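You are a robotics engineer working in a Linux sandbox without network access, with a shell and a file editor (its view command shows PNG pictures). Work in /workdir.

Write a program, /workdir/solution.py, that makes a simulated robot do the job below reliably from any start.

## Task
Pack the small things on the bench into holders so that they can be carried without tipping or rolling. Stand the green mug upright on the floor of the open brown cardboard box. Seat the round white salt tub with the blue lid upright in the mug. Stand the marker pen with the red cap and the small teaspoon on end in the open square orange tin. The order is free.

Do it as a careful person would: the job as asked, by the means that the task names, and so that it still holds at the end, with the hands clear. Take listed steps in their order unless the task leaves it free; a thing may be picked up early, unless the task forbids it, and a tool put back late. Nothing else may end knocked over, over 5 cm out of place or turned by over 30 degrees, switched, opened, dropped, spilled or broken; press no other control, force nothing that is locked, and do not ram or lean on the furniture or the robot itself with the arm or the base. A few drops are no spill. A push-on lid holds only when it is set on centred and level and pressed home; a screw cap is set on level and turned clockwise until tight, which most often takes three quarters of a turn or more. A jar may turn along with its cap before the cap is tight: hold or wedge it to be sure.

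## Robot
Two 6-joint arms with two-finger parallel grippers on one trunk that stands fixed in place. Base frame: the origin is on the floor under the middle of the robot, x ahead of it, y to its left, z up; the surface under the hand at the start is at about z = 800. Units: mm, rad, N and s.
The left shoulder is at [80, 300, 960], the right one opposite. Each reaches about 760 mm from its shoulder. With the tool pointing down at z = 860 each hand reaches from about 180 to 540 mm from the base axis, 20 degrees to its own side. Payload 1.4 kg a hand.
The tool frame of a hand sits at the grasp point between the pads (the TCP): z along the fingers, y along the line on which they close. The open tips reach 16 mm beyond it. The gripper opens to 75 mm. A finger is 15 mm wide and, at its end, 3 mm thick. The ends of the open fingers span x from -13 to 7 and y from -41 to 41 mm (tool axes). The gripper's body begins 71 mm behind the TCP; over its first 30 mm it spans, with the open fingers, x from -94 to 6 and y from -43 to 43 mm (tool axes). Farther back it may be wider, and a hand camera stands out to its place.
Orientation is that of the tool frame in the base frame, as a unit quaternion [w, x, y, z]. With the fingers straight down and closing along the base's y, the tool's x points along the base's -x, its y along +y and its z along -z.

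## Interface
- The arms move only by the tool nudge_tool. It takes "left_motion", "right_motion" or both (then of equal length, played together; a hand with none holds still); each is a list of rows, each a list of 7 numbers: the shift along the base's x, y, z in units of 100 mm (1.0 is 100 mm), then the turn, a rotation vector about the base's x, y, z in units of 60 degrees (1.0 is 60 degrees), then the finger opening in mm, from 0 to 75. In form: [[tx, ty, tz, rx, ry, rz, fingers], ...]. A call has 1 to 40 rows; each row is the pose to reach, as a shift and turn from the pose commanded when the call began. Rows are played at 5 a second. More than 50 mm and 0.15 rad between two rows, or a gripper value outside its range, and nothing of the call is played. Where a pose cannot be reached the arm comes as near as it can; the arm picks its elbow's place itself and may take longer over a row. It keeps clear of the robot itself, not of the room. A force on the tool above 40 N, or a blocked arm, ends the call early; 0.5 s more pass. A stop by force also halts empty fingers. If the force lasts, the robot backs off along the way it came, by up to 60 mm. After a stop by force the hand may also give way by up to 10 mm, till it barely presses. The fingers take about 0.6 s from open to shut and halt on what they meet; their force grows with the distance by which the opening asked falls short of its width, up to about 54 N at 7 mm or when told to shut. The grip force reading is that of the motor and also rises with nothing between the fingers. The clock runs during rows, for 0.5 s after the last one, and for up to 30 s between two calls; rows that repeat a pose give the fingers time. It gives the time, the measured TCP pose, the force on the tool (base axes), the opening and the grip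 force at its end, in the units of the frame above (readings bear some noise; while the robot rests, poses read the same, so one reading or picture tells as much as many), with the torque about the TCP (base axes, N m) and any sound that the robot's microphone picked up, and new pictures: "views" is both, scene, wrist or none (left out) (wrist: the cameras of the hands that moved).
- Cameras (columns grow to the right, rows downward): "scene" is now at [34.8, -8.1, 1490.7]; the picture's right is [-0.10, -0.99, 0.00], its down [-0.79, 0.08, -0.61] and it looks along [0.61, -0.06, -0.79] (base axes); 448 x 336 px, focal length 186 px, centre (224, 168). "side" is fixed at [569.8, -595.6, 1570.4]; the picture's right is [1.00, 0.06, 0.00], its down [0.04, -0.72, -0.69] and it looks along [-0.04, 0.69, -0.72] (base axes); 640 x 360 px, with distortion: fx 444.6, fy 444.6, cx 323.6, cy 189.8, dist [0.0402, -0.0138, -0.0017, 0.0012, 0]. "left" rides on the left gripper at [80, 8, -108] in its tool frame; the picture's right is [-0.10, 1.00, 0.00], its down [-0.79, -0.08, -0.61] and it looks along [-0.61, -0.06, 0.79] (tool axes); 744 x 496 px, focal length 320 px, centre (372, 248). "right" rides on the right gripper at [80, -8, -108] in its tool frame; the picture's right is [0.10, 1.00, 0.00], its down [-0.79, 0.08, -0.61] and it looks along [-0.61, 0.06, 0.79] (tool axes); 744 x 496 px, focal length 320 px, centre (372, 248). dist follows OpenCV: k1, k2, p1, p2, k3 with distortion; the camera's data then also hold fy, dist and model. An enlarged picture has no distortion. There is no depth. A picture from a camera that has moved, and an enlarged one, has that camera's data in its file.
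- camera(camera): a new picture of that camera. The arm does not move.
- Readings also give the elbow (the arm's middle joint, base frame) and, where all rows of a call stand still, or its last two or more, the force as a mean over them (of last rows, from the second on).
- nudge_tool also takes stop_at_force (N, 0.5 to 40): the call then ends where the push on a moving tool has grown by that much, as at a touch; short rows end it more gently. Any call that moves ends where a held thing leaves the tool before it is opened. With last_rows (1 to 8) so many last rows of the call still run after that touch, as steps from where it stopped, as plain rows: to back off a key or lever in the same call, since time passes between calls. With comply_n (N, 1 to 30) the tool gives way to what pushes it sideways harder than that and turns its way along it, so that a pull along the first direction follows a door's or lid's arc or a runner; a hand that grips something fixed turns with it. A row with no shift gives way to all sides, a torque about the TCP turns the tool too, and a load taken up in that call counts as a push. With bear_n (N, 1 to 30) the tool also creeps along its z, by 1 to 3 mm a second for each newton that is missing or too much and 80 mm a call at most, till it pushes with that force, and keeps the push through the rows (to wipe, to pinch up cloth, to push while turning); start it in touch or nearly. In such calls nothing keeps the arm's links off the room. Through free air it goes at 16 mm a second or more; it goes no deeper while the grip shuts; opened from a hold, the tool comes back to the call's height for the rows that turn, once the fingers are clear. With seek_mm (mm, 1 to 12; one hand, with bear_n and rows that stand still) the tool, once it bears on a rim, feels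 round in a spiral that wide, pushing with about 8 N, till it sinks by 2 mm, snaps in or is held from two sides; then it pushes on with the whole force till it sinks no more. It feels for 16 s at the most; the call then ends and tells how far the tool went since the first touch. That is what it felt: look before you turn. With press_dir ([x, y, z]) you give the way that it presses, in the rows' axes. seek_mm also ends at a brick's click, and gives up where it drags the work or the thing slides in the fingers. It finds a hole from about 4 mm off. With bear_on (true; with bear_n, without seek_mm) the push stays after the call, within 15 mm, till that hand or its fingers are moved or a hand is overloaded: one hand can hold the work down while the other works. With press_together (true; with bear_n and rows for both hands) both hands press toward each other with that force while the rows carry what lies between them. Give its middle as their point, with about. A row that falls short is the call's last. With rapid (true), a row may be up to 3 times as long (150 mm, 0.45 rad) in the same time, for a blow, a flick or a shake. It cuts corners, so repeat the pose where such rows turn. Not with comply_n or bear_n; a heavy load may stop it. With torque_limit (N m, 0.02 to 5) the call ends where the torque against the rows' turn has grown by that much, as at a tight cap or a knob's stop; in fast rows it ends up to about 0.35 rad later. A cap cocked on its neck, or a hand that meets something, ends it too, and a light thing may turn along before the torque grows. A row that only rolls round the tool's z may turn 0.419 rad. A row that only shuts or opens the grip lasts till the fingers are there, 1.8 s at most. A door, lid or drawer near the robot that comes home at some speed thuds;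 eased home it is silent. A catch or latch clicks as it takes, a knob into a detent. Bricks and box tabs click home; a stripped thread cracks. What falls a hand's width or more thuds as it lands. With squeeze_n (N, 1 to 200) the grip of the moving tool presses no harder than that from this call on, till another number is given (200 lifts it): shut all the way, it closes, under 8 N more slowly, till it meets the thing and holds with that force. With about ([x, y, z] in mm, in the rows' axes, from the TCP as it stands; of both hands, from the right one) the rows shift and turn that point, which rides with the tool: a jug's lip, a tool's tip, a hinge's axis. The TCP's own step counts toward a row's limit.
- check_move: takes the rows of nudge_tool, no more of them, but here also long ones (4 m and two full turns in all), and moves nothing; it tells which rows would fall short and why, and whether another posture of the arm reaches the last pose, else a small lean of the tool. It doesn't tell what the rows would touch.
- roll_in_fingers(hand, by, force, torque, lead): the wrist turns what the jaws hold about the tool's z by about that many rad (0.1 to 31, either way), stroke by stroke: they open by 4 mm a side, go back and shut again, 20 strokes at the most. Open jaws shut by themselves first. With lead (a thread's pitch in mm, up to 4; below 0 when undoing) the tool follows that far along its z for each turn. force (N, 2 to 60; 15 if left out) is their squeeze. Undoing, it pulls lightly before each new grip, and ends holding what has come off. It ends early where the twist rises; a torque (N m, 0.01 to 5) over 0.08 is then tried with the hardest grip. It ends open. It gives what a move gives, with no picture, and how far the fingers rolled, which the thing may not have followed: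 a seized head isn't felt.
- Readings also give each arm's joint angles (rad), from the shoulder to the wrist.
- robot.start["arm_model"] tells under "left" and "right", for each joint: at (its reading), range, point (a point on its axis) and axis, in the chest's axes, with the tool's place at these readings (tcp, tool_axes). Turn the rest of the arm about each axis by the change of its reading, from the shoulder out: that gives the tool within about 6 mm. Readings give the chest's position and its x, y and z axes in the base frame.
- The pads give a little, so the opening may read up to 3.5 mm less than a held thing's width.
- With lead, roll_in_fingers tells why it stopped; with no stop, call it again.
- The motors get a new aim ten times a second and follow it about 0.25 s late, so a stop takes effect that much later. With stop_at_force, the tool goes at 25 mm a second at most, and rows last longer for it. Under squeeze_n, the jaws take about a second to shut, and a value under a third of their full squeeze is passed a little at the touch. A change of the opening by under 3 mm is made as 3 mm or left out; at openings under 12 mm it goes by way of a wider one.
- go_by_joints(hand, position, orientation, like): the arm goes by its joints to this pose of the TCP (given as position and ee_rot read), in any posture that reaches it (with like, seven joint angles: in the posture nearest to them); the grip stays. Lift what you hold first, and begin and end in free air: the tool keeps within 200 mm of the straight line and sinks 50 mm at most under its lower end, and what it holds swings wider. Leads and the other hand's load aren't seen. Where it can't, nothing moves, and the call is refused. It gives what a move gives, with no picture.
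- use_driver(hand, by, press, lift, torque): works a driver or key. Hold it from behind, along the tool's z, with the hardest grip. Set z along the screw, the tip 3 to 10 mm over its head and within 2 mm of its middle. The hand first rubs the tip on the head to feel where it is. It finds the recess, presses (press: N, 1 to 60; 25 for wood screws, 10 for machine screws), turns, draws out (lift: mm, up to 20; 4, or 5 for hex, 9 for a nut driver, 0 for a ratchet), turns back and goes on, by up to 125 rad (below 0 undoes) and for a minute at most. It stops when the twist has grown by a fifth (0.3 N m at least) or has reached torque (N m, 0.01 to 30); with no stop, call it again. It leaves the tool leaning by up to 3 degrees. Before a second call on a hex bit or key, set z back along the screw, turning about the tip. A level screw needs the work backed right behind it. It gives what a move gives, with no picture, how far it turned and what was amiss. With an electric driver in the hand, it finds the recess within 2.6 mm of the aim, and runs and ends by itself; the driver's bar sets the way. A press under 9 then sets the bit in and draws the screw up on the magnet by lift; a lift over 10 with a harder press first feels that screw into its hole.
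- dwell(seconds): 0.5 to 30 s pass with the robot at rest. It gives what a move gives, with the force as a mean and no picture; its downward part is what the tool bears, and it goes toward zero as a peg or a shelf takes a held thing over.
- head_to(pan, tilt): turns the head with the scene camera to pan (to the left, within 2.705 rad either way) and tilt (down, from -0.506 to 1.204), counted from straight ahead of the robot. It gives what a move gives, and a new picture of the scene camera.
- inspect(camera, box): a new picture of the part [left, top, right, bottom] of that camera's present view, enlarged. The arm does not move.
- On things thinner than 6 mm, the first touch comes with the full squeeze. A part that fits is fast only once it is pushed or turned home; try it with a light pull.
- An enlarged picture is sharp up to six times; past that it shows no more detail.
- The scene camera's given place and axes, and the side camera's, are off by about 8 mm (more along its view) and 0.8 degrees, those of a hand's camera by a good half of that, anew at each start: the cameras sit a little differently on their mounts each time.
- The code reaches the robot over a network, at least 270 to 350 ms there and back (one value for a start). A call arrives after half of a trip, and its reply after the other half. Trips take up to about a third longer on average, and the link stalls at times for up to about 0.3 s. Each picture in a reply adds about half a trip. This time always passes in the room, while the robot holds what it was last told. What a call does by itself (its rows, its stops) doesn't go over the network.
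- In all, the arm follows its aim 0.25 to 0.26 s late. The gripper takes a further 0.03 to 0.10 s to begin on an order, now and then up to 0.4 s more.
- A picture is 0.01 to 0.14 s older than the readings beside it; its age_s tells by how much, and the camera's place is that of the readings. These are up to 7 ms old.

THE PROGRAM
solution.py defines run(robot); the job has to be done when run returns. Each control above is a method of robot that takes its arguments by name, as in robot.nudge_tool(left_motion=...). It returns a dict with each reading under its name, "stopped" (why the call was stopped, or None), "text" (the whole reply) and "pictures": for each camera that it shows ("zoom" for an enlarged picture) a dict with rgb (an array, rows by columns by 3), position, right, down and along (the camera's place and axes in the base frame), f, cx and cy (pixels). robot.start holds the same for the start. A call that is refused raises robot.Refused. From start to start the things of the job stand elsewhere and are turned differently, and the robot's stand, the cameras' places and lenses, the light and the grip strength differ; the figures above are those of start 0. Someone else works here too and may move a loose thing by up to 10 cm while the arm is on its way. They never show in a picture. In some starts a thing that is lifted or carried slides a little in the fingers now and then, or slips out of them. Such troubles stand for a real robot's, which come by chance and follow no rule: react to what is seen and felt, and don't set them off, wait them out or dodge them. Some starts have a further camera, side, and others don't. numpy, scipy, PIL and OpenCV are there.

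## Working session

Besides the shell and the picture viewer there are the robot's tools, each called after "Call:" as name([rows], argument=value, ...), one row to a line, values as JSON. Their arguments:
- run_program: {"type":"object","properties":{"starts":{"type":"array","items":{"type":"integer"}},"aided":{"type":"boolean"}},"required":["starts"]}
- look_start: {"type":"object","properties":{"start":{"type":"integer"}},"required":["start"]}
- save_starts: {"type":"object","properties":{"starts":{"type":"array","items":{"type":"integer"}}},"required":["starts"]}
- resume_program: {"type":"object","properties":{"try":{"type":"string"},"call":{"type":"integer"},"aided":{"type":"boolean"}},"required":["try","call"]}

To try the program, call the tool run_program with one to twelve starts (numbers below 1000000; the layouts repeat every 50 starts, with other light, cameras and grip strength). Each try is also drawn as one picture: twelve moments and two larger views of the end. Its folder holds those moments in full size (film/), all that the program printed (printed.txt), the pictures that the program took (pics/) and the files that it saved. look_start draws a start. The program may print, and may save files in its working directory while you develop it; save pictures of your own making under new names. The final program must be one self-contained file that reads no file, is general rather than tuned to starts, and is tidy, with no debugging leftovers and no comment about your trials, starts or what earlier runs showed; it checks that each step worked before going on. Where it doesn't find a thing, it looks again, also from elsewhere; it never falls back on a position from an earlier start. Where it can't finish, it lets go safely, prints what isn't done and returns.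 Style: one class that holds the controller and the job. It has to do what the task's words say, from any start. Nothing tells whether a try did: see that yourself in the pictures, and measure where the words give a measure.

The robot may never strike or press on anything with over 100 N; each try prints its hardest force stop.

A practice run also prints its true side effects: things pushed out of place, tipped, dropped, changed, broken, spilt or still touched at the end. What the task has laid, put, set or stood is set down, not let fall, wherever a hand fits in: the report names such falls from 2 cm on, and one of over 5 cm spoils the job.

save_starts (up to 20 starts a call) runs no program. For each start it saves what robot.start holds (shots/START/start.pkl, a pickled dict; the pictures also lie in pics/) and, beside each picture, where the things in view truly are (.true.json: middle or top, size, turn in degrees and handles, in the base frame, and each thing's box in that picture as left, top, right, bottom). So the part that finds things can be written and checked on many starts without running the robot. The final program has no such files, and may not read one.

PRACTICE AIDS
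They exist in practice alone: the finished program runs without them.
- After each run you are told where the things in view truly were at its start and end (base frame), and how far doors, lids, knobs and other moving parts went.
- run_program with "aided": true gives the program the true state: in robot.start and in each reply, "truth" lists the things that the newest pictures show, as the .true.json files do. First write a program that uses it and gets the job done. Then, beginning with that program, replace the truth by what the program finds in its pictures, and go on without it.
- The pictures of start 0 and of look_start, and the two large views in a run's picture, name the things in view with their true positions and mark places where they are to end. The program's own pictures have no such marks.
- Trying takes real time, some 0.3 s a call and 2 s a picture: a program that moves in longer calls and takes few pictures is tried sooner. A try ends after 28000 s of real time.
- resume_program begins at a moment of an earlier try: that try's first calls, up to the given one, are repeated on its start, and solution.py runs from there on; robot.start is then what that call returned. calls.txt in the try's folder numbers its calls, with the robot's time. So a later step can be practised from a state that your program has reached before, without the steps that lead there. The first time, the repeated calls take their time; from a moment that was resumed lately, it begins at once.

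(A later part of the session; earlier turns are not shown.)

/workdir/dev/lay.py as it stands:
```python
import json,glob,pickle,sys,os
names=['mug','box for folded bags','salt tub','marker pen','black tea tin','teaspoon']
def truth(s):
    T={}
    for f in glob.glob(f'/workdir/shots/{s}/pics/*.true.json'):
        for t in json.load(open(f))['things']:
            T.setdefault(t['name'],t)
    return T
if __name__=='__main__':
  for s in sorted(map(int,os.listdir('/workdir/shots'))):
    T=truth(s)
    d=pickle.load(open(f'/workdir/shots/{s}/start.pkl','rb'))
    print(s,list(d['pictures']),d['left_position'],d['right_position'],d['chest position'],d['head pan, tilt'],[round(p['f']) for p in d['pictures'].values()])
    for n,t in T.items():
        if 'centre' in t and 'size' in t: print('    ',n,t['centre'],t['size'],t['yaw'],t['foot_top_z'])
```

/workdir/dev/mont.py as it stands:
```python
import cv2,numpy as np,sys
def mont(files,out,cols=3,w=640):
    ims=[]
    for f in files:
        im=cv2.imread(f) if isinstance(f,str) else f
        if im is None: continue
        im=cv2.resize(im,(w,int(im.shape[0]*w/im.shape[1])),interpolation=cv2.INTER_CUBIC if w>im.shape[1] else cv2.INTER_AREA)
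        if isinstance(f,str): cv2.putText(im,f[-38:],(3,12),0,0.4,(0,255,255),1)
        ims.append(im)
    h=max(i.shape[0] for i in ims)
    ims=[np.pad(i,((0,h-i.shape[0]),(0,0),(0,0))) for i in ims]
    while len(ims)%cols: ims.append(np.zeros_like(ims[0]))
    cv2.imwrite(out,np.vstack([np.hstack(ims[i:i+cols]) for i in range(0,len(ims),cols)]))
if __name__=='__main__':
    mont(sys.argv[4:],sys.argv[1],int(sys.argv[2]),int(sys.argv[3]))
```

View /tmp/m1.png

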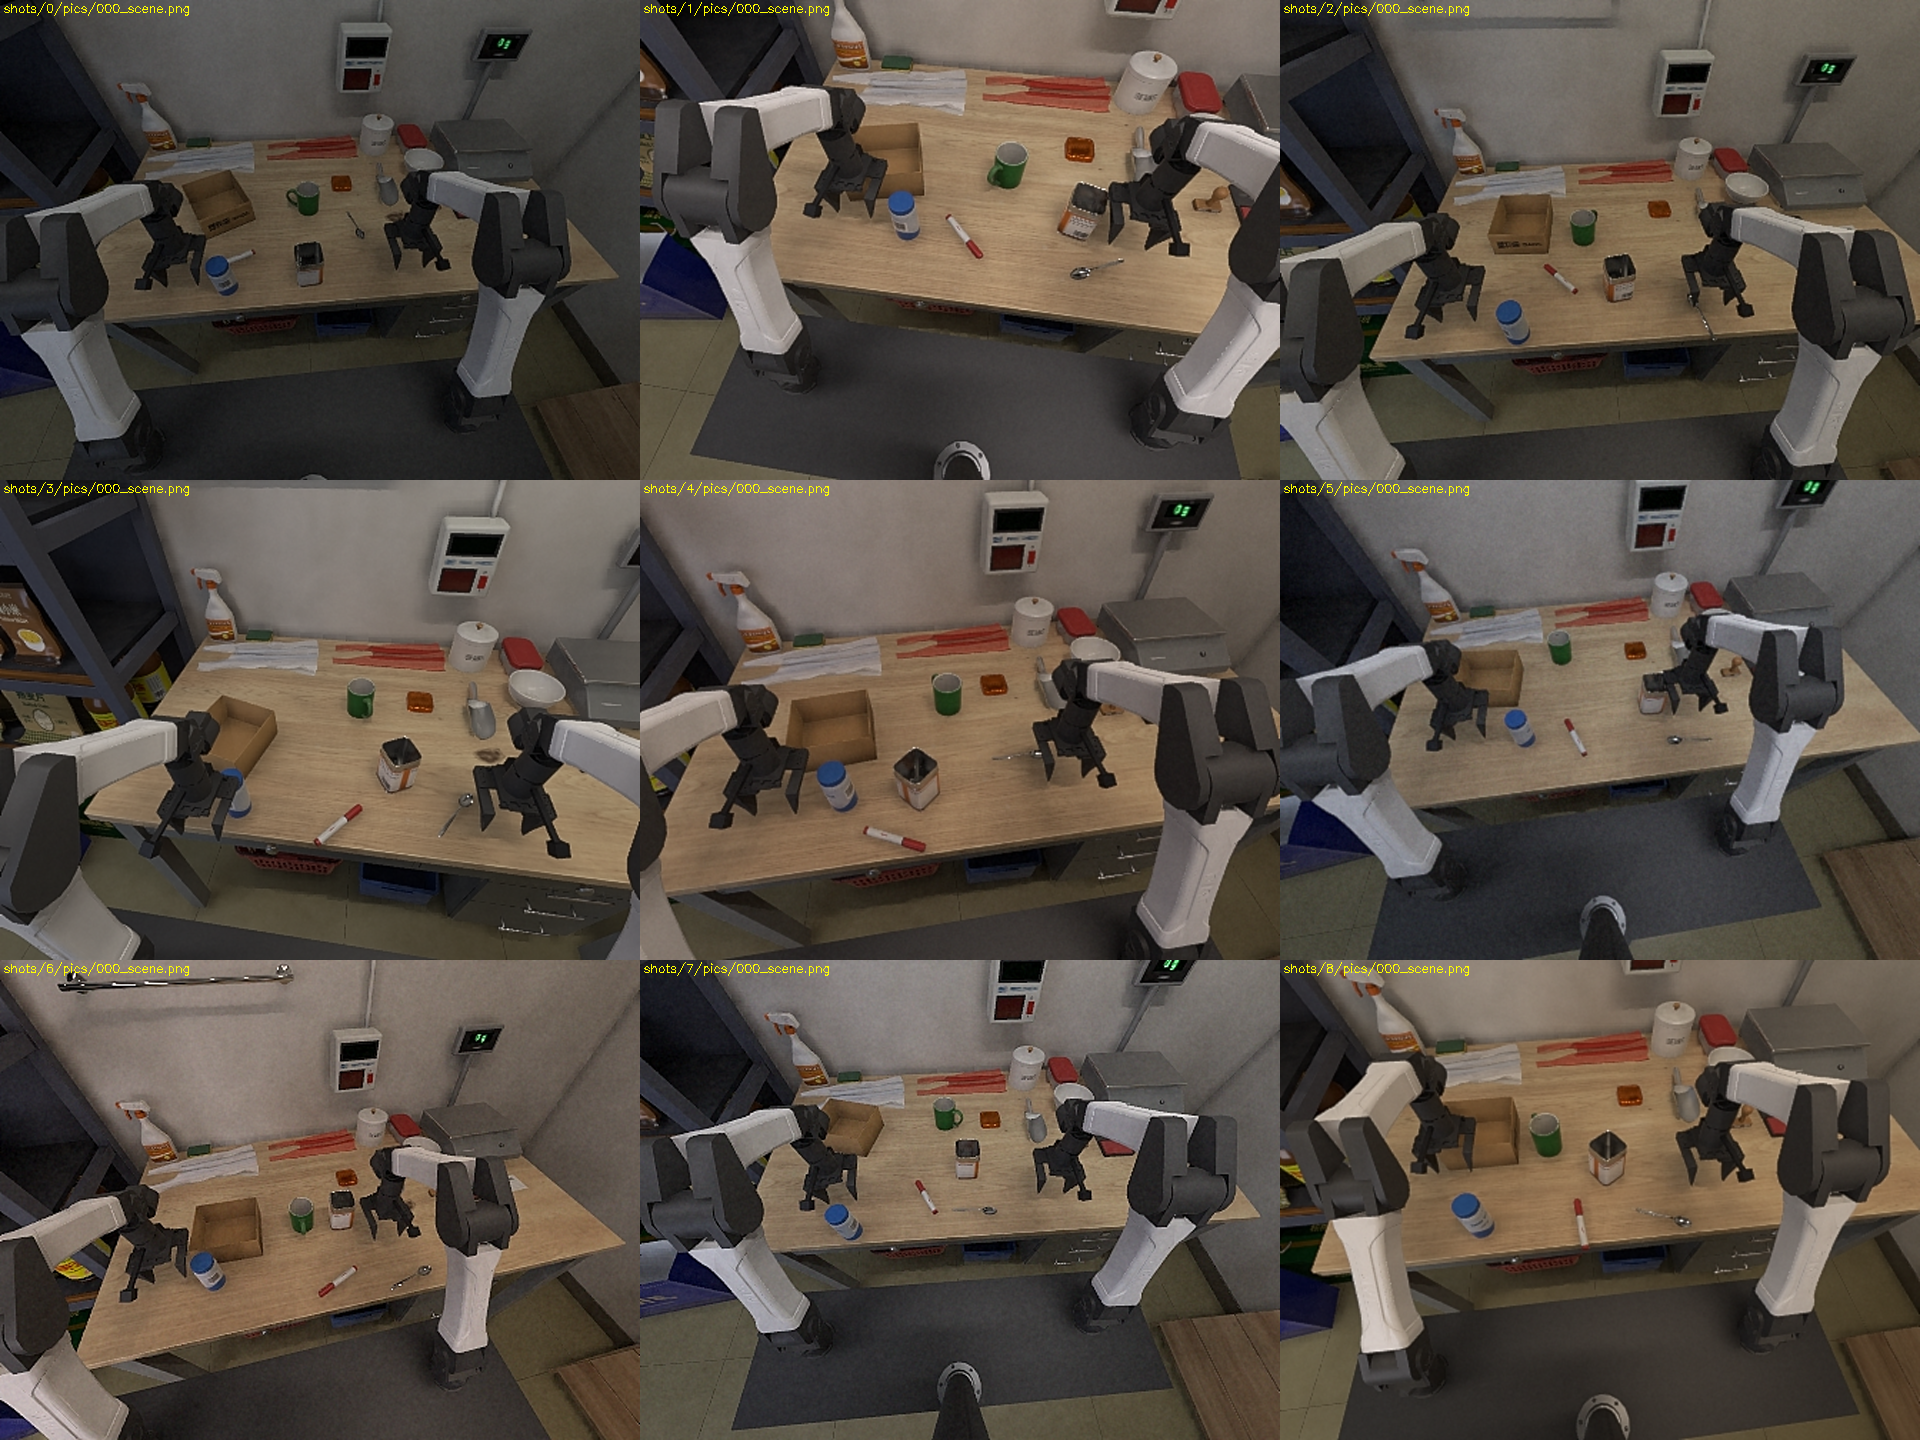

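View /tmp/m2.png

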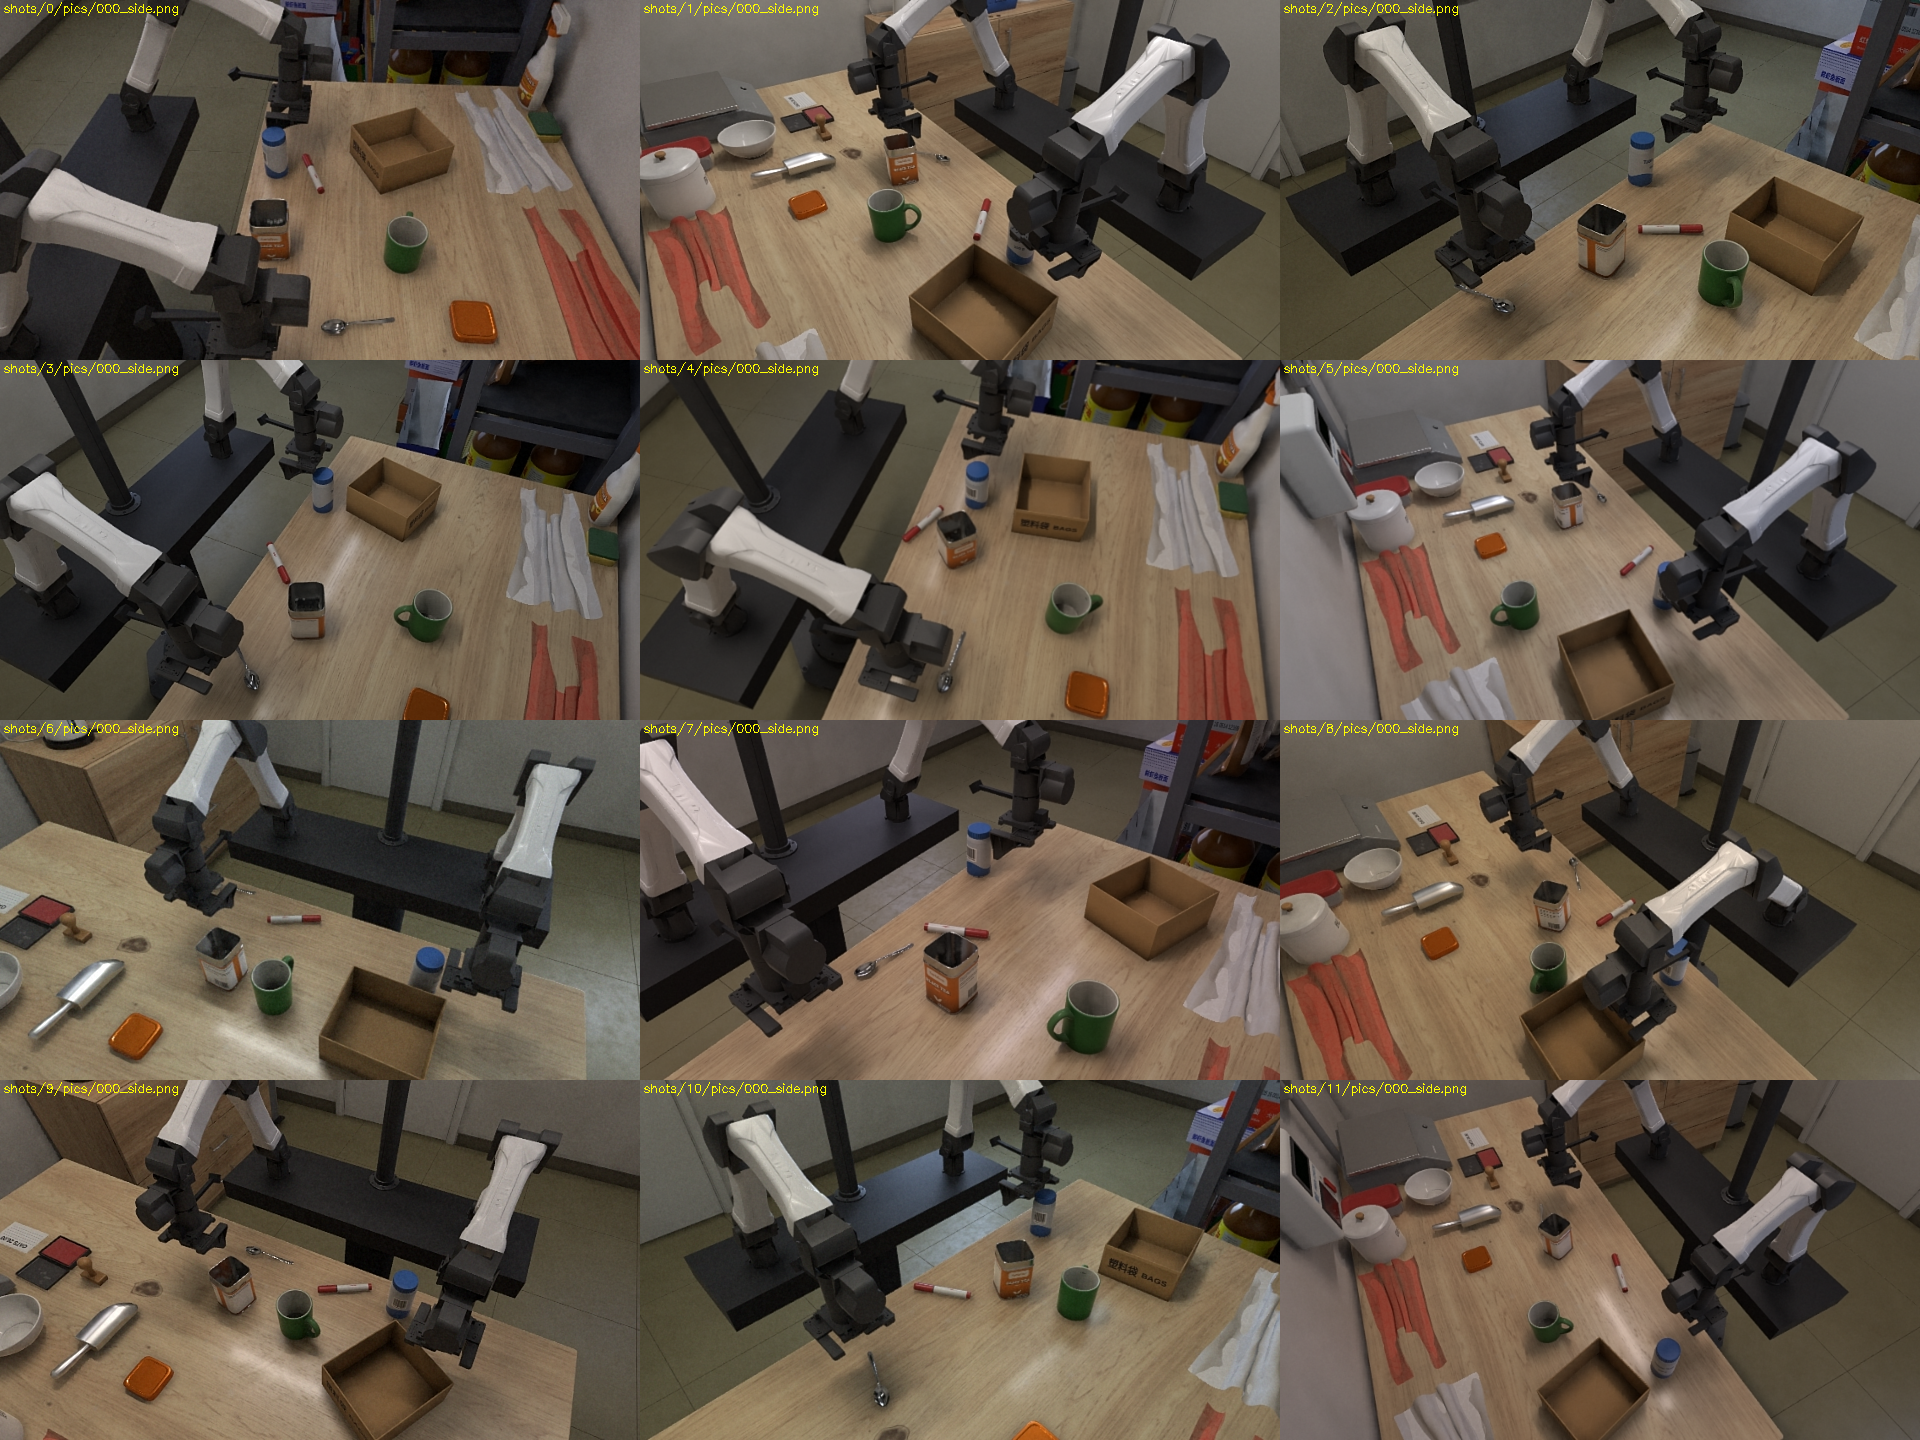

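View /tmp/m3.png

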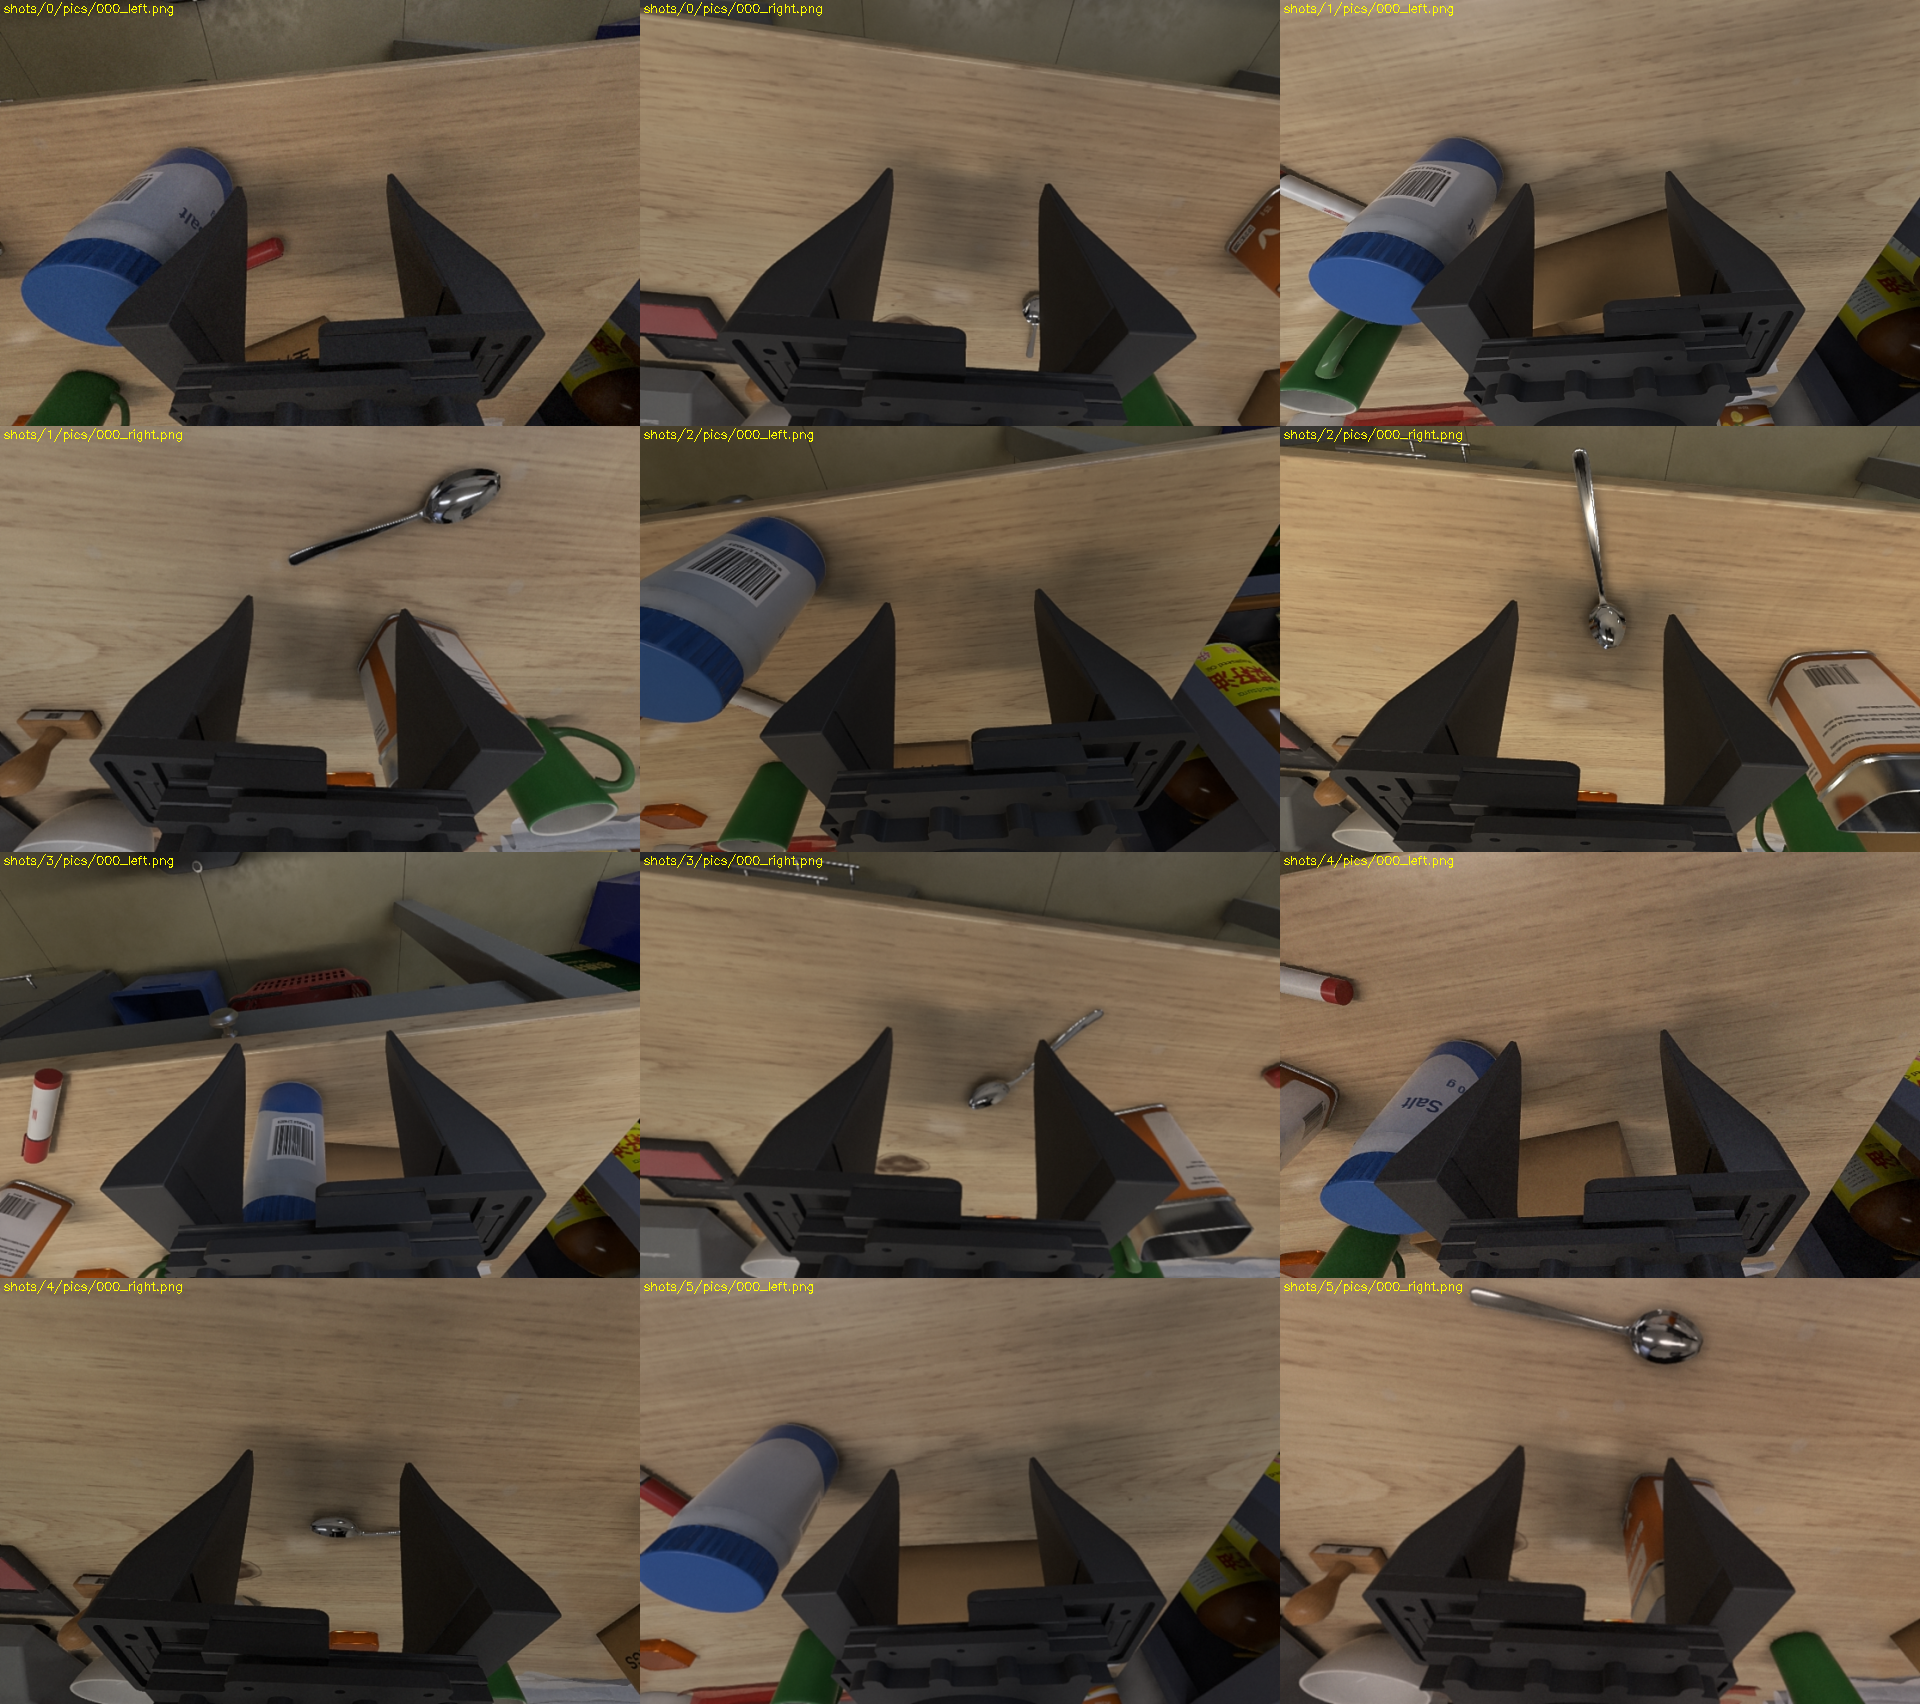

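```bash
cd /workdir; cd dev; python3 -c "
from lay import *
import numpy as np
np.set_printoptions(precision=1,suppress=True,linewidth=200)
L=np.array([60,300]);R=np.array([60,-300])
for s in range(40):
    T=truth(s)
    o=''
    for n in names:
        c=np.array(T[n]['centre'][:2]); o+=' %s(%d,%d) L%d R%d |'%(n[:4],*c,np.linalg.norm(c-L),np.linalg.norm(c-R))
    if s>=22 : print(s,o)
for s in range(6):
    d=pickle.load(open(f'/workdir/shots/{s}/start.pkl','rb'))
    for h in ('left','right'):
        m=d['arm_model'][h]; P=np.array(m['point']);A=np.array(m['axis']);Rt=np.array(m['tool_axes'])
        W=P[6]+A[6]*((P[5]-P[6])@A[6])
        print(h,np.linalg.norm(P[3]-P[1]).round(1),np.linalg.norm(P[4]-P[3]).round(1),np.linalg.norm(W-P[4]).round(1),((W-P[4])@A[5]).round(1),Rt@(m['tcp']-W),Rt.T@(m['tcp']-W))
"

```

```text
22  mug(646,16) L651 R665 | box (541,232) L485 R717 | salt(314,165) L287 R529 | mark(390,37) L421 R471 | blac(374,-152) L550 R347 | teas(359,-242) L619 R304 |
23  mug(705,-26) L722 R700 | box (678,382) L623 R920 | salt(440,157) L406 R594 | mark(317,110) L319 R483 | blac(464,-51) L535 R474 | teas(406,-292) L685 R346 |
24  mug(730,-122) L791 R693 | box (655,103) L626 R718 | salt(278,187) L245 R533 | mark(324,-84) L465 R341 | blac(481,-138) L607 R451 | teas(426,-339) L736 R368 |
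25  mug(571,-84) L639 R554 | box (741,240) L683 R869 | salt(524,111) L501 R619 | mark(363,95) L365 R497 | blac(414,-54) L500 R431 | teas(388,-339) L718 R330 |
26  mug(675,-127) L748 R638 | box (620,320) L560 R835 | salt(355,180) L318 R563 | mark(537,150) L500 R655 | blac(439,2) L482 R484 | teas(378,-122) L528 R364 |
27  mug(637,-70) L685 R621 | box (503,339) L444 R777 | salt(264,170) L241 R512 | mark(373,113) L364 R518 | blac(420,-50) L502 R438 | teas(320,-341) L691 R263 |
28  mug(650,-36) L678 R646 | box (632,378) L577 R887 | salt(427,252) L370 R662 | mark(496,96) L481 R588 | blac(474,-57) L546 R480 | teas(329,-41) L434 R373 |
29  mug(580,-182) L709 R533 | box (641,148) L600 R733 | salt(404,195) L359 R602 | mark(344,31) L391 R436 | blac(414,-121) L550 R396 | teas(420,-308) L706 R360 |
30  mug(704,-36) L726 R696 | box (605,326) L545 R830 | salt(289,169) L263 R521 | mark(404,166) L369 R579 | blac(466,24) L490 R519 | teas(367,-179) L568 R329 |
31  mug(804,-62) L827 R781 | box (740,209) L686 R849 | salt(422,235) L367 R645 | mark(553,82) L539 R623 | blac(527,-131) L635 R496 | teas(374,-154) L552 R346 |
32  mug(632,-119) L709 R599 | box (601,195) L551 R733 | salt(378,243) L323 R629 | mark(332,117) L327 R497 | blac(450,-107) L563 R435 | teas(501,-197) L664 R452 |
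33  mug(723,-206) L834 R669 | box (581,187) L533 R713 | salt(322,133) L310 R506 | mark(323,-149) L520 R303 | blac(496,-309) L748 R436 | teas(313,-470) L810 R304 |
34  mug(657,64) L641 R699 | box (733,349) L674 R934 | salt(440,301) L380 R711 | mark(524,139) L491 R638 | blac(524,-128) L631 R494 | teas(417,-54) L502 R433 |
35  mug(743,-122) L802 R705 | box (681,172) L634 R780 | salt(410,143) L383 R564 | mark(350,-106) L498 R348 | blac(550,-255) L740 R492 | teas(400,-240) L638 R345 |
36  mug(685,-81) L731 R662 | box (646,326) L586 R857 | salt(370,113) L362 R516 | mark(462,20) L489 R513 | blac(514,-196) L672 R465 | teas(394,-109) L528 R384 |
37  mug(722,-147) L798 R679 | box (652,105) L623 R717 | salt(391,85) L394 R507 | mark(320,43) L365 R430 | blac(534,-150) L653 R497 | teas(462,-294) L717 R402 |
38  mug(686,-175) L785 R638 | box (685,101) L655 R742 | salt(319,190) L281 R554 | mark(342,17) L399 R424 | blac(364,-119) L517 R353 | teas(365,-275) L650 R306 |
39  mug(680,30) L676 R702 | box (698,281) L638 R862 | salt(388,97) L385 R514 | mark(551,9) L570 R580 | blac(444,-101) L555 R432 | teas(490,-260) L706 R431 |
left 264.0 252.2 74.0 0.1 [ 44.   -0.1 166.3] [ 42.2  -0.  166.8]
right 264.0 252.2 74.0 0.0 [ 44.    0.  166.3] [ 41.2   0.  167. ]
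left 263.9 252.2 74.1 0.0 [ 44.    0.1 166.3] [ 44.3   0.1 166.2]
right 264.0 252.2 73.9 -0.0 [ 44.   -0.  166.3] [ 41.9  -0.1 166.8]
left 264.0 252.3 74.0 0.0 [ 44.   -0.1 166.3] [ 47.1  -0.1 165.4]
right 264.0 252.2 74.0 -0.1 [ 44.    0.1 166.3] [ 45.5   0.1 165.9]
left 264.0 252.2 74.0 0.0 [ 44.   -0.  166.3] [ 43.2  -0.  166.5]
right 264.0 252.2 73.9 -0.0 [ 44.1   0.  166.4] [ 48.7   0.1 165.1]
left 264.0 252.2 74.0 0.0 [ 44.1  -0.  166.4] [ 42.7  -0.  166.7]
right 264.0 252.2 74.0 -0.0 [ 44.    0.  166.3] [ 45.5   0.  165.9]
left 264.0 252.2 74.1 -0.1 [ 43.9  -0.1 166.3] [ 49.2  -0.1 164.8]
right 264.0 252.2 74.0 0.0 [ 43.9  -0.1 166.3] [ 42.1  -0.1 166.7]
```

```bash
cd /workdir/dev; cat > kin.py <<'E'
import numpy as np
from scipy.spatial.transform import Rotation as Rot
UPPER, FORE, LINK = 264.0, 252.2, 74.0
WRIST = np.array([-44.0, 0.0, -166.3])
def fk_model(m, q):
    P=np.array(m['point'],float);A=np.array(m['axis'],float);R=np.array(m['tool_axes'],float).T;t=np.array(m['tcp'],float)
    for i in range(7):
        if not A[i].any(): continue
        r=Rot.from_rotvec(A[i]/np.linalg.norm(A[i])*(q[i]-m['at'][i])).as_matrix()
        P[i+1:]=(P[i+1:]-P[i])@r.T+P[i];A[i+1:]=A[i+1:]@r.T;t=r@(t-P[i])+P[i];R=r@R
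    return t+[0,0,960],R,P+[0,0,960],A
if __name__=='__main__':
    import pickle
    np.set_printoptions(precision=3,suppress=True,linewidth=200)
    d=pickle.load(open('/workdir/shots/0/start.pkl','rb'))
    for h in ('left','right'):
        for x in fk_model(d['arm_model'][h],[0,0,0,np.pi/2,0,np.pi/2,0]): print(x)
    from lay import *
    for s in range(40):
        t=truth(s)['mug'];a=np.radians(t['yaw']);c=np.array(t['centre'][:2])-19*np.array([np.cos(a),np.sin(a)])
        o=[]
        for b in ([60,300],[60,-300]):
            v=b-c;o+=[round(np.linalg.norm(v)),round((t['yaw']-np.degrees(np.arctan2(v[1],v[0]))+180)%360-180)]
        if min(o[0],o[2])>670: print(s,c.round(),o)
E
python3 kin.py
```

```text
[ 565.331  299.975 1239.997]
[[-0. -0.  1.]
 [-0.  1. -0.]
 [-1. -0. -0.]]
[[  60.     300.     919.1  ]
 [  80.     299.956  960.   ]
 [  80.     299.956  960.   ]
 [  80.021  299.987 1224.035]
 [ 324.976  299.962 1283.987]
 [ 399.005  299.973 1323.561]
 [ 434.279  300.035 1284.056]]
[[ 0.  0. -1.]
 [ 0.  1.  0.]
 [ 0.  0.  0.]
 [ 0.  1.  0.]
 [ 0.  1.  0.]
 [ 0. -0.  1.]
 [-1.  0.  0.]]
[ 565.349 -299.957 1239.966]
[[ 0.  0.  1.]
 [-0.  1. -0.]
 [-1.  0. -0.]]
[[  60.    -300.     919.1  ]
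 [  80.    -300.016  960.   ]
 [  80.    -300.016  960.   ]
 [  79.994 -300.028 1224.037]
 [ 325.009 -300.014 1283.986]
 [ 399.042 -299.943 1323.467]
 [ 434.313 -299.96  1283.969]]
[[ 0.  0.  1.]
 [-0.  1.  0.]
 [ 0.  0.  0.]
 [-0.  1. -0.]
 [-0.  1. -0.]
 [-0. -0. -1.]
 [ 1. -0. -0.]]
0 [709. -44.] [735, -73, 698, -123]
2 [707.   2.] [713, 166, 714, 116]
3 [780.   3.] [779, 48, 781, 3]
4 [710. -82.] [754, -123, 686, -172]
5 [734.  44.] [721, -151, 757, 161]
7 [774.  -2.] [776, 84, 774, 38]
17 [704.  -7.] [714, -34, 708, -84]
18 [677.  -4.] [688, -96, 684, -148]
19 [678. -18.] [695, 146, 679, 94]
20 [752. -88.] [793, -61, 724, -107]
23 [716. -11.] [726, 78, 717, 29]
24 [ 722. -105.] [776, 146, 690, 99]
30 [686. -41.] [713, -136, 677, 173]
31 [787. -53.] [808, 178, 768, 133]
33 [ 739. -196.] [841, 68, 687, 23]
35 [ 748. -140.] [817, -43, 706, -89]
37 [ 727. -129.] [793, 108, 689, 61]
39 [686.  48.] [675, 94, 716, 43]
```

```bash
cd /workdir/dev; cat > base0.py <<'E'
import numpy as np, pickle, cv2
from scipy.spatial.transform import Rotation as Rot
np.set_printoptions(precision=1,suppress=True,linewidth=200)
def tool(az,tilt,roll=0):
    return Rot.from_euler('ZYZ',[az,180-tilt,roll],degrees=True).as_matrix()
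class B:
    def __init__(s,robot):
        s.r=robot;s.last=robot.start;s.log=[('start',{},robot.start)]
        s.cmd={h:s.pose(h) for h in('left','right')};s.w={'left':75,'right':75}
    def call(s,n,tag=None,**k):
        o=getattr(s.r,n)(**k)
        if 'left_position' in o: s.last=o
        s.log.append((tag or n,k,o));return o
    def pose(s,h):
        return np.array(s.last[h+'_position'],float),Rot.from_quat(s.last[h+'_ee_rot'],scalar_first=True).as_matrix()
    def go(s,h,p,R=None,w=None,step=40,hold=1,**k):
        p0,R0=s.cmd[h];p=np.array(p,float)
        if R is None:R=R0
        if w is not None:s.w[h]=w
        rv=Rot.from_matrix(R@R0.T).as_rotvec()
        n=int(max(np.linalg.norm(p-p0)/step,np.linalg.norm(rv)/0.13))+1
        rows=[list((p-p0)*t/100)+list(rv*t/(np.pi/3))+[s.w[h]] for t in list(np.arange(1,n+1)/n)+[1]*hold]
        o=s.call('nudge_tool',**{h+'_motion':[[float(x) for x in r] for r in rows]},**k)
        s.cmd[h]=(p,R);pm,Rm=s.pose(h)
        print(h,p,'err',pm-p,np.degrees(Rot.from_matrix(Rm@R.T).as_rotvec()),'F',o[h+'_contact_force'],'w',o[h+'_width'],o['stopped'])
        return o
    def save(s):
        pickle.dump(s.log,open('log.pkl','wb'))
E
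cat base0.py - > ../solution.py <<'E'
def run(robot):
    b=B(robot)
    try:
        for h,y in(('left',300),('right',-300)):
            b.go(h,b.cmd[h][0]+[0,0,150])
        b.go('left',[230,430,1060],tool(35,0))
        b.go('right',[230,-500,1060],tool(-45,0))
        o=b.call('head_to',pan=0.0,tilt=0.95);print(o['text'])
        o=b.call('inspect',camera='scene',box=[120,100,330,230]);print(o['text'],{k:(v.shape if k=='rgb' else v) for k,v in o['pictures']['zoom'].items()})
        for x in (120,180,240):
            for y in (110,160):
                o=b.call('inspect',camera='scene',box=[x,y,x+75,y+56]);print({k:(v.shape if k=='rgb' else v) for k,v in o['pictures']['zoom'].items()})
        # the left gripper as the right camera sees it
        b.go('left',[400,200,1000],tool(0,0))
        b.go('right',[380,-120,1100],tool(80,52))
        print(b.last['text'])
        o=b.call('camera',camera='right');print(o['text'])
        o=b.call('inspect',camera='right',box=[200,30,550,330]);print({k:(v.shape if k=='rgb' else v) for k,v in o['pictures']['zoom'].items()})
        b.call('inspect',camera='side',box=[180,0,400,160])
        b.go('left',[400,200,1000],tool(90,0))
        b.call('camera',camera='right')
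        b.call('inspect',camera='side',box=[180,0,400,160])
        b.go('left',[400,200,1000],tool(90,0),w=0,hold=5)
        b.call('camera',camera='right')
        b.call('camera',camera='left')
        b.call('inspect',camera='side',box=[180,0,400,160])
    finally:
        b.save()
E
```

```text
(no output)
```

Call:
run_program(starts=[0], aided=true)

```text
start 0: the program ran to its end; ended at 31 s after 24 calls; force stops 0; side effects: none; picture: runs/003_start0/film.png
truly, at the start (base frame, mm): mug middle [713.0, -25.0, 847.0], turned 79.0 degrees; bag box top [719.0, 260.0, 804.0], turned -63.0 degrees; salt tub middle [417.0, 206.0, 861.0], turned 164.0 degrees; marker pen middle [508.0, 200.0, 809.0], turned 112.0 degrees; black tea tin middle [438.0, -27.0, 856.0], turned 5.0 degrees; teaspoon middle [620.0, -196.0, 807.0], turned -168.0 degrees; box for folded bags middle [719.0, 260.0, 845.0], turned -63.0 degrees; rubber stamp middle [680.0, -490.0, 839.0], turned -90.0 degrees; left packing bench drawer middle [673.0, 188.0, 672.0], slid to 0.0 (shut 0.0, open 620.0); right packing bench drawer middle [673.0, -528.0, 672.0], slid to 0.0 (shut 0.0, open 620.0); flour scoop middle [810.0, -345.0, 821.0], turned 0.0 degrees; ink pad middle [690.0, -620.0, 808.0], turned -90.0 degrees
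truly, at the end (base frame, mm): mug middle [713.0, -25.0, 847.0], turned 79.0 degrees; bag box top [719.0, 260.0, 804.0], turned -63.0 degrees; salt tub middle [417.0, 206.0, 861.0], turned 164.0 degrees; marker pen middle [508.0, 200.0, 809.0], turned 112.0 degrees; black tea tin middle [438.0, -27.0, 856.0], turned 5.0 degrees; teaspoon middle [620.0, -196.0, 807.0], turned -168.0 degrees; box for folded bags middle [719.0, 260.0, 845.0], turned -63.0 degrees; left packing bench drawer middle [673.0, 188.0, 672.0], slid to 0.0 (shut 0.0, open 620.0)
truly, parts that move: left packing bench drawer slides from 0 (shut) to 620 (open) mm: 0 at the start, 0 to 0 on the way, 0 at the end; right packing bench drawer slides from 0 (shut) to 620 (open) mm: 0 at the start, 0 to 0 on the way, 0 at the end
ay([-0., -1.,  0.]), 'down': array([-0.8,  0. , -0.6]), 'along': array([ 0.6, -0. , -0.8]), 'f': 1108.2, 'cx': 621.2, 'cy': 48.5, 'age_s': 0.026, 'rgb': (336, 448, 3)}
{'position': array([  32.9,   -0.1, 1487.9]), 'right': array([-0., -1.,  0.]), 'down': array([-0.8,  0. , -0.6]), 'along': array([ 0.6, -0. , -0.8]), 'f': 1108.2, 'cx': 262.8, 'cy': 347.2, 'age_s': 0.028, 'rgb': (336, 448, 3)}
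{'position': array([  32.9,   -0.1, 1487.9]), 'right': array([-0., -1.,  0.]), 'down': array([-0.8,  0. , -0.6]), 'along': array([ 0.6, -0. , -0.8]), 'f': 1108.2, 'cx': 262.8, 'cy': 48.5, 'age_s': 0.053, 'rgb': (336, 448, 3)}
{'position': array([  32.9,   -0.1, 1487.9]), 'right': array([-0., -1.,  0.]), 'down': array([-0.8,  0. , -0.6]), 'along': array([ 0.6, -0. , -0.8]), 'f': 1108.2, 'cx': -95.6, 'cy': 347.2, 'age_s': 0.039, 'rgb': (336, 448, 3)}
{'position': array([  32.9,   -0.1, 1487.9]), 'right': array([-0., -1.,  0.]), 'down': array([-0.8,  0. , -0.6]), 'along': array([ 0.6, -0. , -0.8]), 'f': 1108.2, 'cx': -95.6, 'cy': 48.5, 'age_s': 0.048, 'rgb': (336, 448, 3)}
left [ 400.  200. 1000.] err [ -1.2   0.4 -26.1] [-0.2 -0.6  0.3] F [-8.5, 2.3, -3.5] w 74.9 None
right [ 380. -120. 1100.] err [ -1.4  -2.3 -24.2] [-0.2  0.2 -0.6] F [-2.6, -0.6, -2.5] w 74.9 None
time_s: 20.5
left_position: [398.6, 199.6, 973.7]
left_ee_rot: [0.005, -0.003, 1.0, -0.001]
left_contact_force: [-4.4, 1.4, -2.2]
left_moment: [0.01, 0.0, 0.03]
left_width: 74.9
left_grasp_force: 0.0
left_joint angles: [0.257, 0.48, 0.0, 1.251, 1.401, 1.571, 0.26]
left_elbow: [196.9, 264.1, 1193.9]
right_position: [378.6, -122.3, 1075.8]
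right_ee_rot: [0.335, -0.574, 0.693, 0.28]
right_contact_force: [-2.6, -0.6, -2.5]
right_moment: [-0.03, 0.01, -0.04]
right_width: 74.9
right_grasp_force: 0.1
right_joint angles: [0.248, 0.031, 0.0, 1.562, 1.059, 0.775, -0.927]
right_elbow: [86.9, -293.1, 1223.8]
right joints allow a turn about the tool's z of: [3.142, -1.047]
chest position: [0.0, -0.2, 960.1]
chest axes: [[1.0, 0.0, 0.0], [0.0, 1.0, 0.0], [0.0, 0.0, 1.0]]
head pan, tilt: [-0.002, 0.949]
taken
{'position': array([ 361.8, -255.3, 1079.1]), 'right': array([-1. ,  0.1, -0.1]), 'down': array([-0.1,  0. ,  1. ]), 'along': array([ 0.1,  1. , -0. ]), 'f': 529.8, 'cx': 367.0, 'cy': 360.4, 'age_s': 0.043, 'rgb': (496, 744, 3)}
left [ 400.  200. 1000.] err [ -3.3  -1.  -27.4] [ 0.1  0.4 -0.6] F [2.4, -0.9, 1.5] w 74.9 None
left [ 400.  200. 1000.] err [ -3.2  -1.1 -27.4] [ 0.1  0.4 -0.3] F [4.0, -0.8, 0.8] w 0.0 None
```

```bash
cd /workdir; ls runs/003_start0 runs/003_start0/pics; grep -E "^(left|right) \[" runs/003_start0/printed.txt; head -5 runs/003_start0/calls.txt | cut -c1-200; python3 dev/mont.py /tmp/m1.png 4 448 $(ls runs/003_start0/pics/*.png | grep -v 000_ | head -8);  python3 dev/mont.py /tmp/m2.png 3 620 $(ls runs/003_start0/pics/*.png | grep -v 000_ | tail -8)
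```

```text
runs/003_start0:
calls.txt
film
film.png
log.pkl
pics
printed.txt
solution.py

runs/003_start0/pics:
000_left.json
000_left.png
000_right.json
000_right.png
000_scene.json
000_scene.png
000_side.json
000_side.png
006_scene.json
006_scene.png
007_zoom.json
007_zoom.png
008_zoom.json
008_zoom.png
009_zoom.json
009_zoom.png
010_zoom.json
010_zoom.png
011_zoom.json
011_zoom.png
012_zoom.json
012_zoom.png
013_zoom.json
013_zoom.png
017_right.json
017_right.png
019_zoom.json
019_zoom.png
020_zoom.json
020_zoom.png
022_right.json
022_right.png
024_zoom.json
024_zoom.png
026_right.json
026_right.png
027_left.json
027_left.png
028_zoom.json
028_zoom.png
left [ 397.7  300.3 1034.8] err [ 12.9  -1.1 -24.1] [-0.  -4.2 -0.1] F [-6.0, 0.4, -4.1] w 74.9 None
right [ 399.2 -300.8 1034.1] err [  1.4  -1.4 -24. ] [-0.1 -0.9 -0.1] F [-4.1, 0.5, -3.2] w 74.9 None
left [ 230.  430. 1060.] err [  3.4   4.7 -26.3] [ 1.2 -1.2 -0.1] F [2.8, 2.5, 2.2] w 74.9 None
right [ 230. -500. 1060.] err [ -2.3   0.9 -31.4] [-0.2  0.4 -0.2] F [0.8, -1.6, -0.5] w 74.9 None
left [ 400.  200. 1000.] err [ -1.2   0.4 -26.1] [-0.2 -0.6  0.3] F [-8.5, 2.3, -3.5] w 74.9 None
right [ 380. -120. 1100.] err [ -1.4  -2.3 -24.2] [-0.2  0.2 -0.6] F [-2.6, -0.6, -2.5] w 74.9 None
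left [ 400.  200. 1000.] err [ -3.3  -1.  -27.4] [ 0.1  0.4 -0.6] F [2.4, -0.9, 1.5] w 74.9 None
left [ 400.  200. 1000.] err [ -3.2  -1.1 -27.4] [ 0.1  0.4 -0.3] F [4.0, -0.8, 0.8] w 0.0 None
1 1.5 s nudge_tool
2 3.2 s nudge_tool
3 5.4 s nudge_tool
4 7.9 s nudge_tool
5 9.3 s head_to
```

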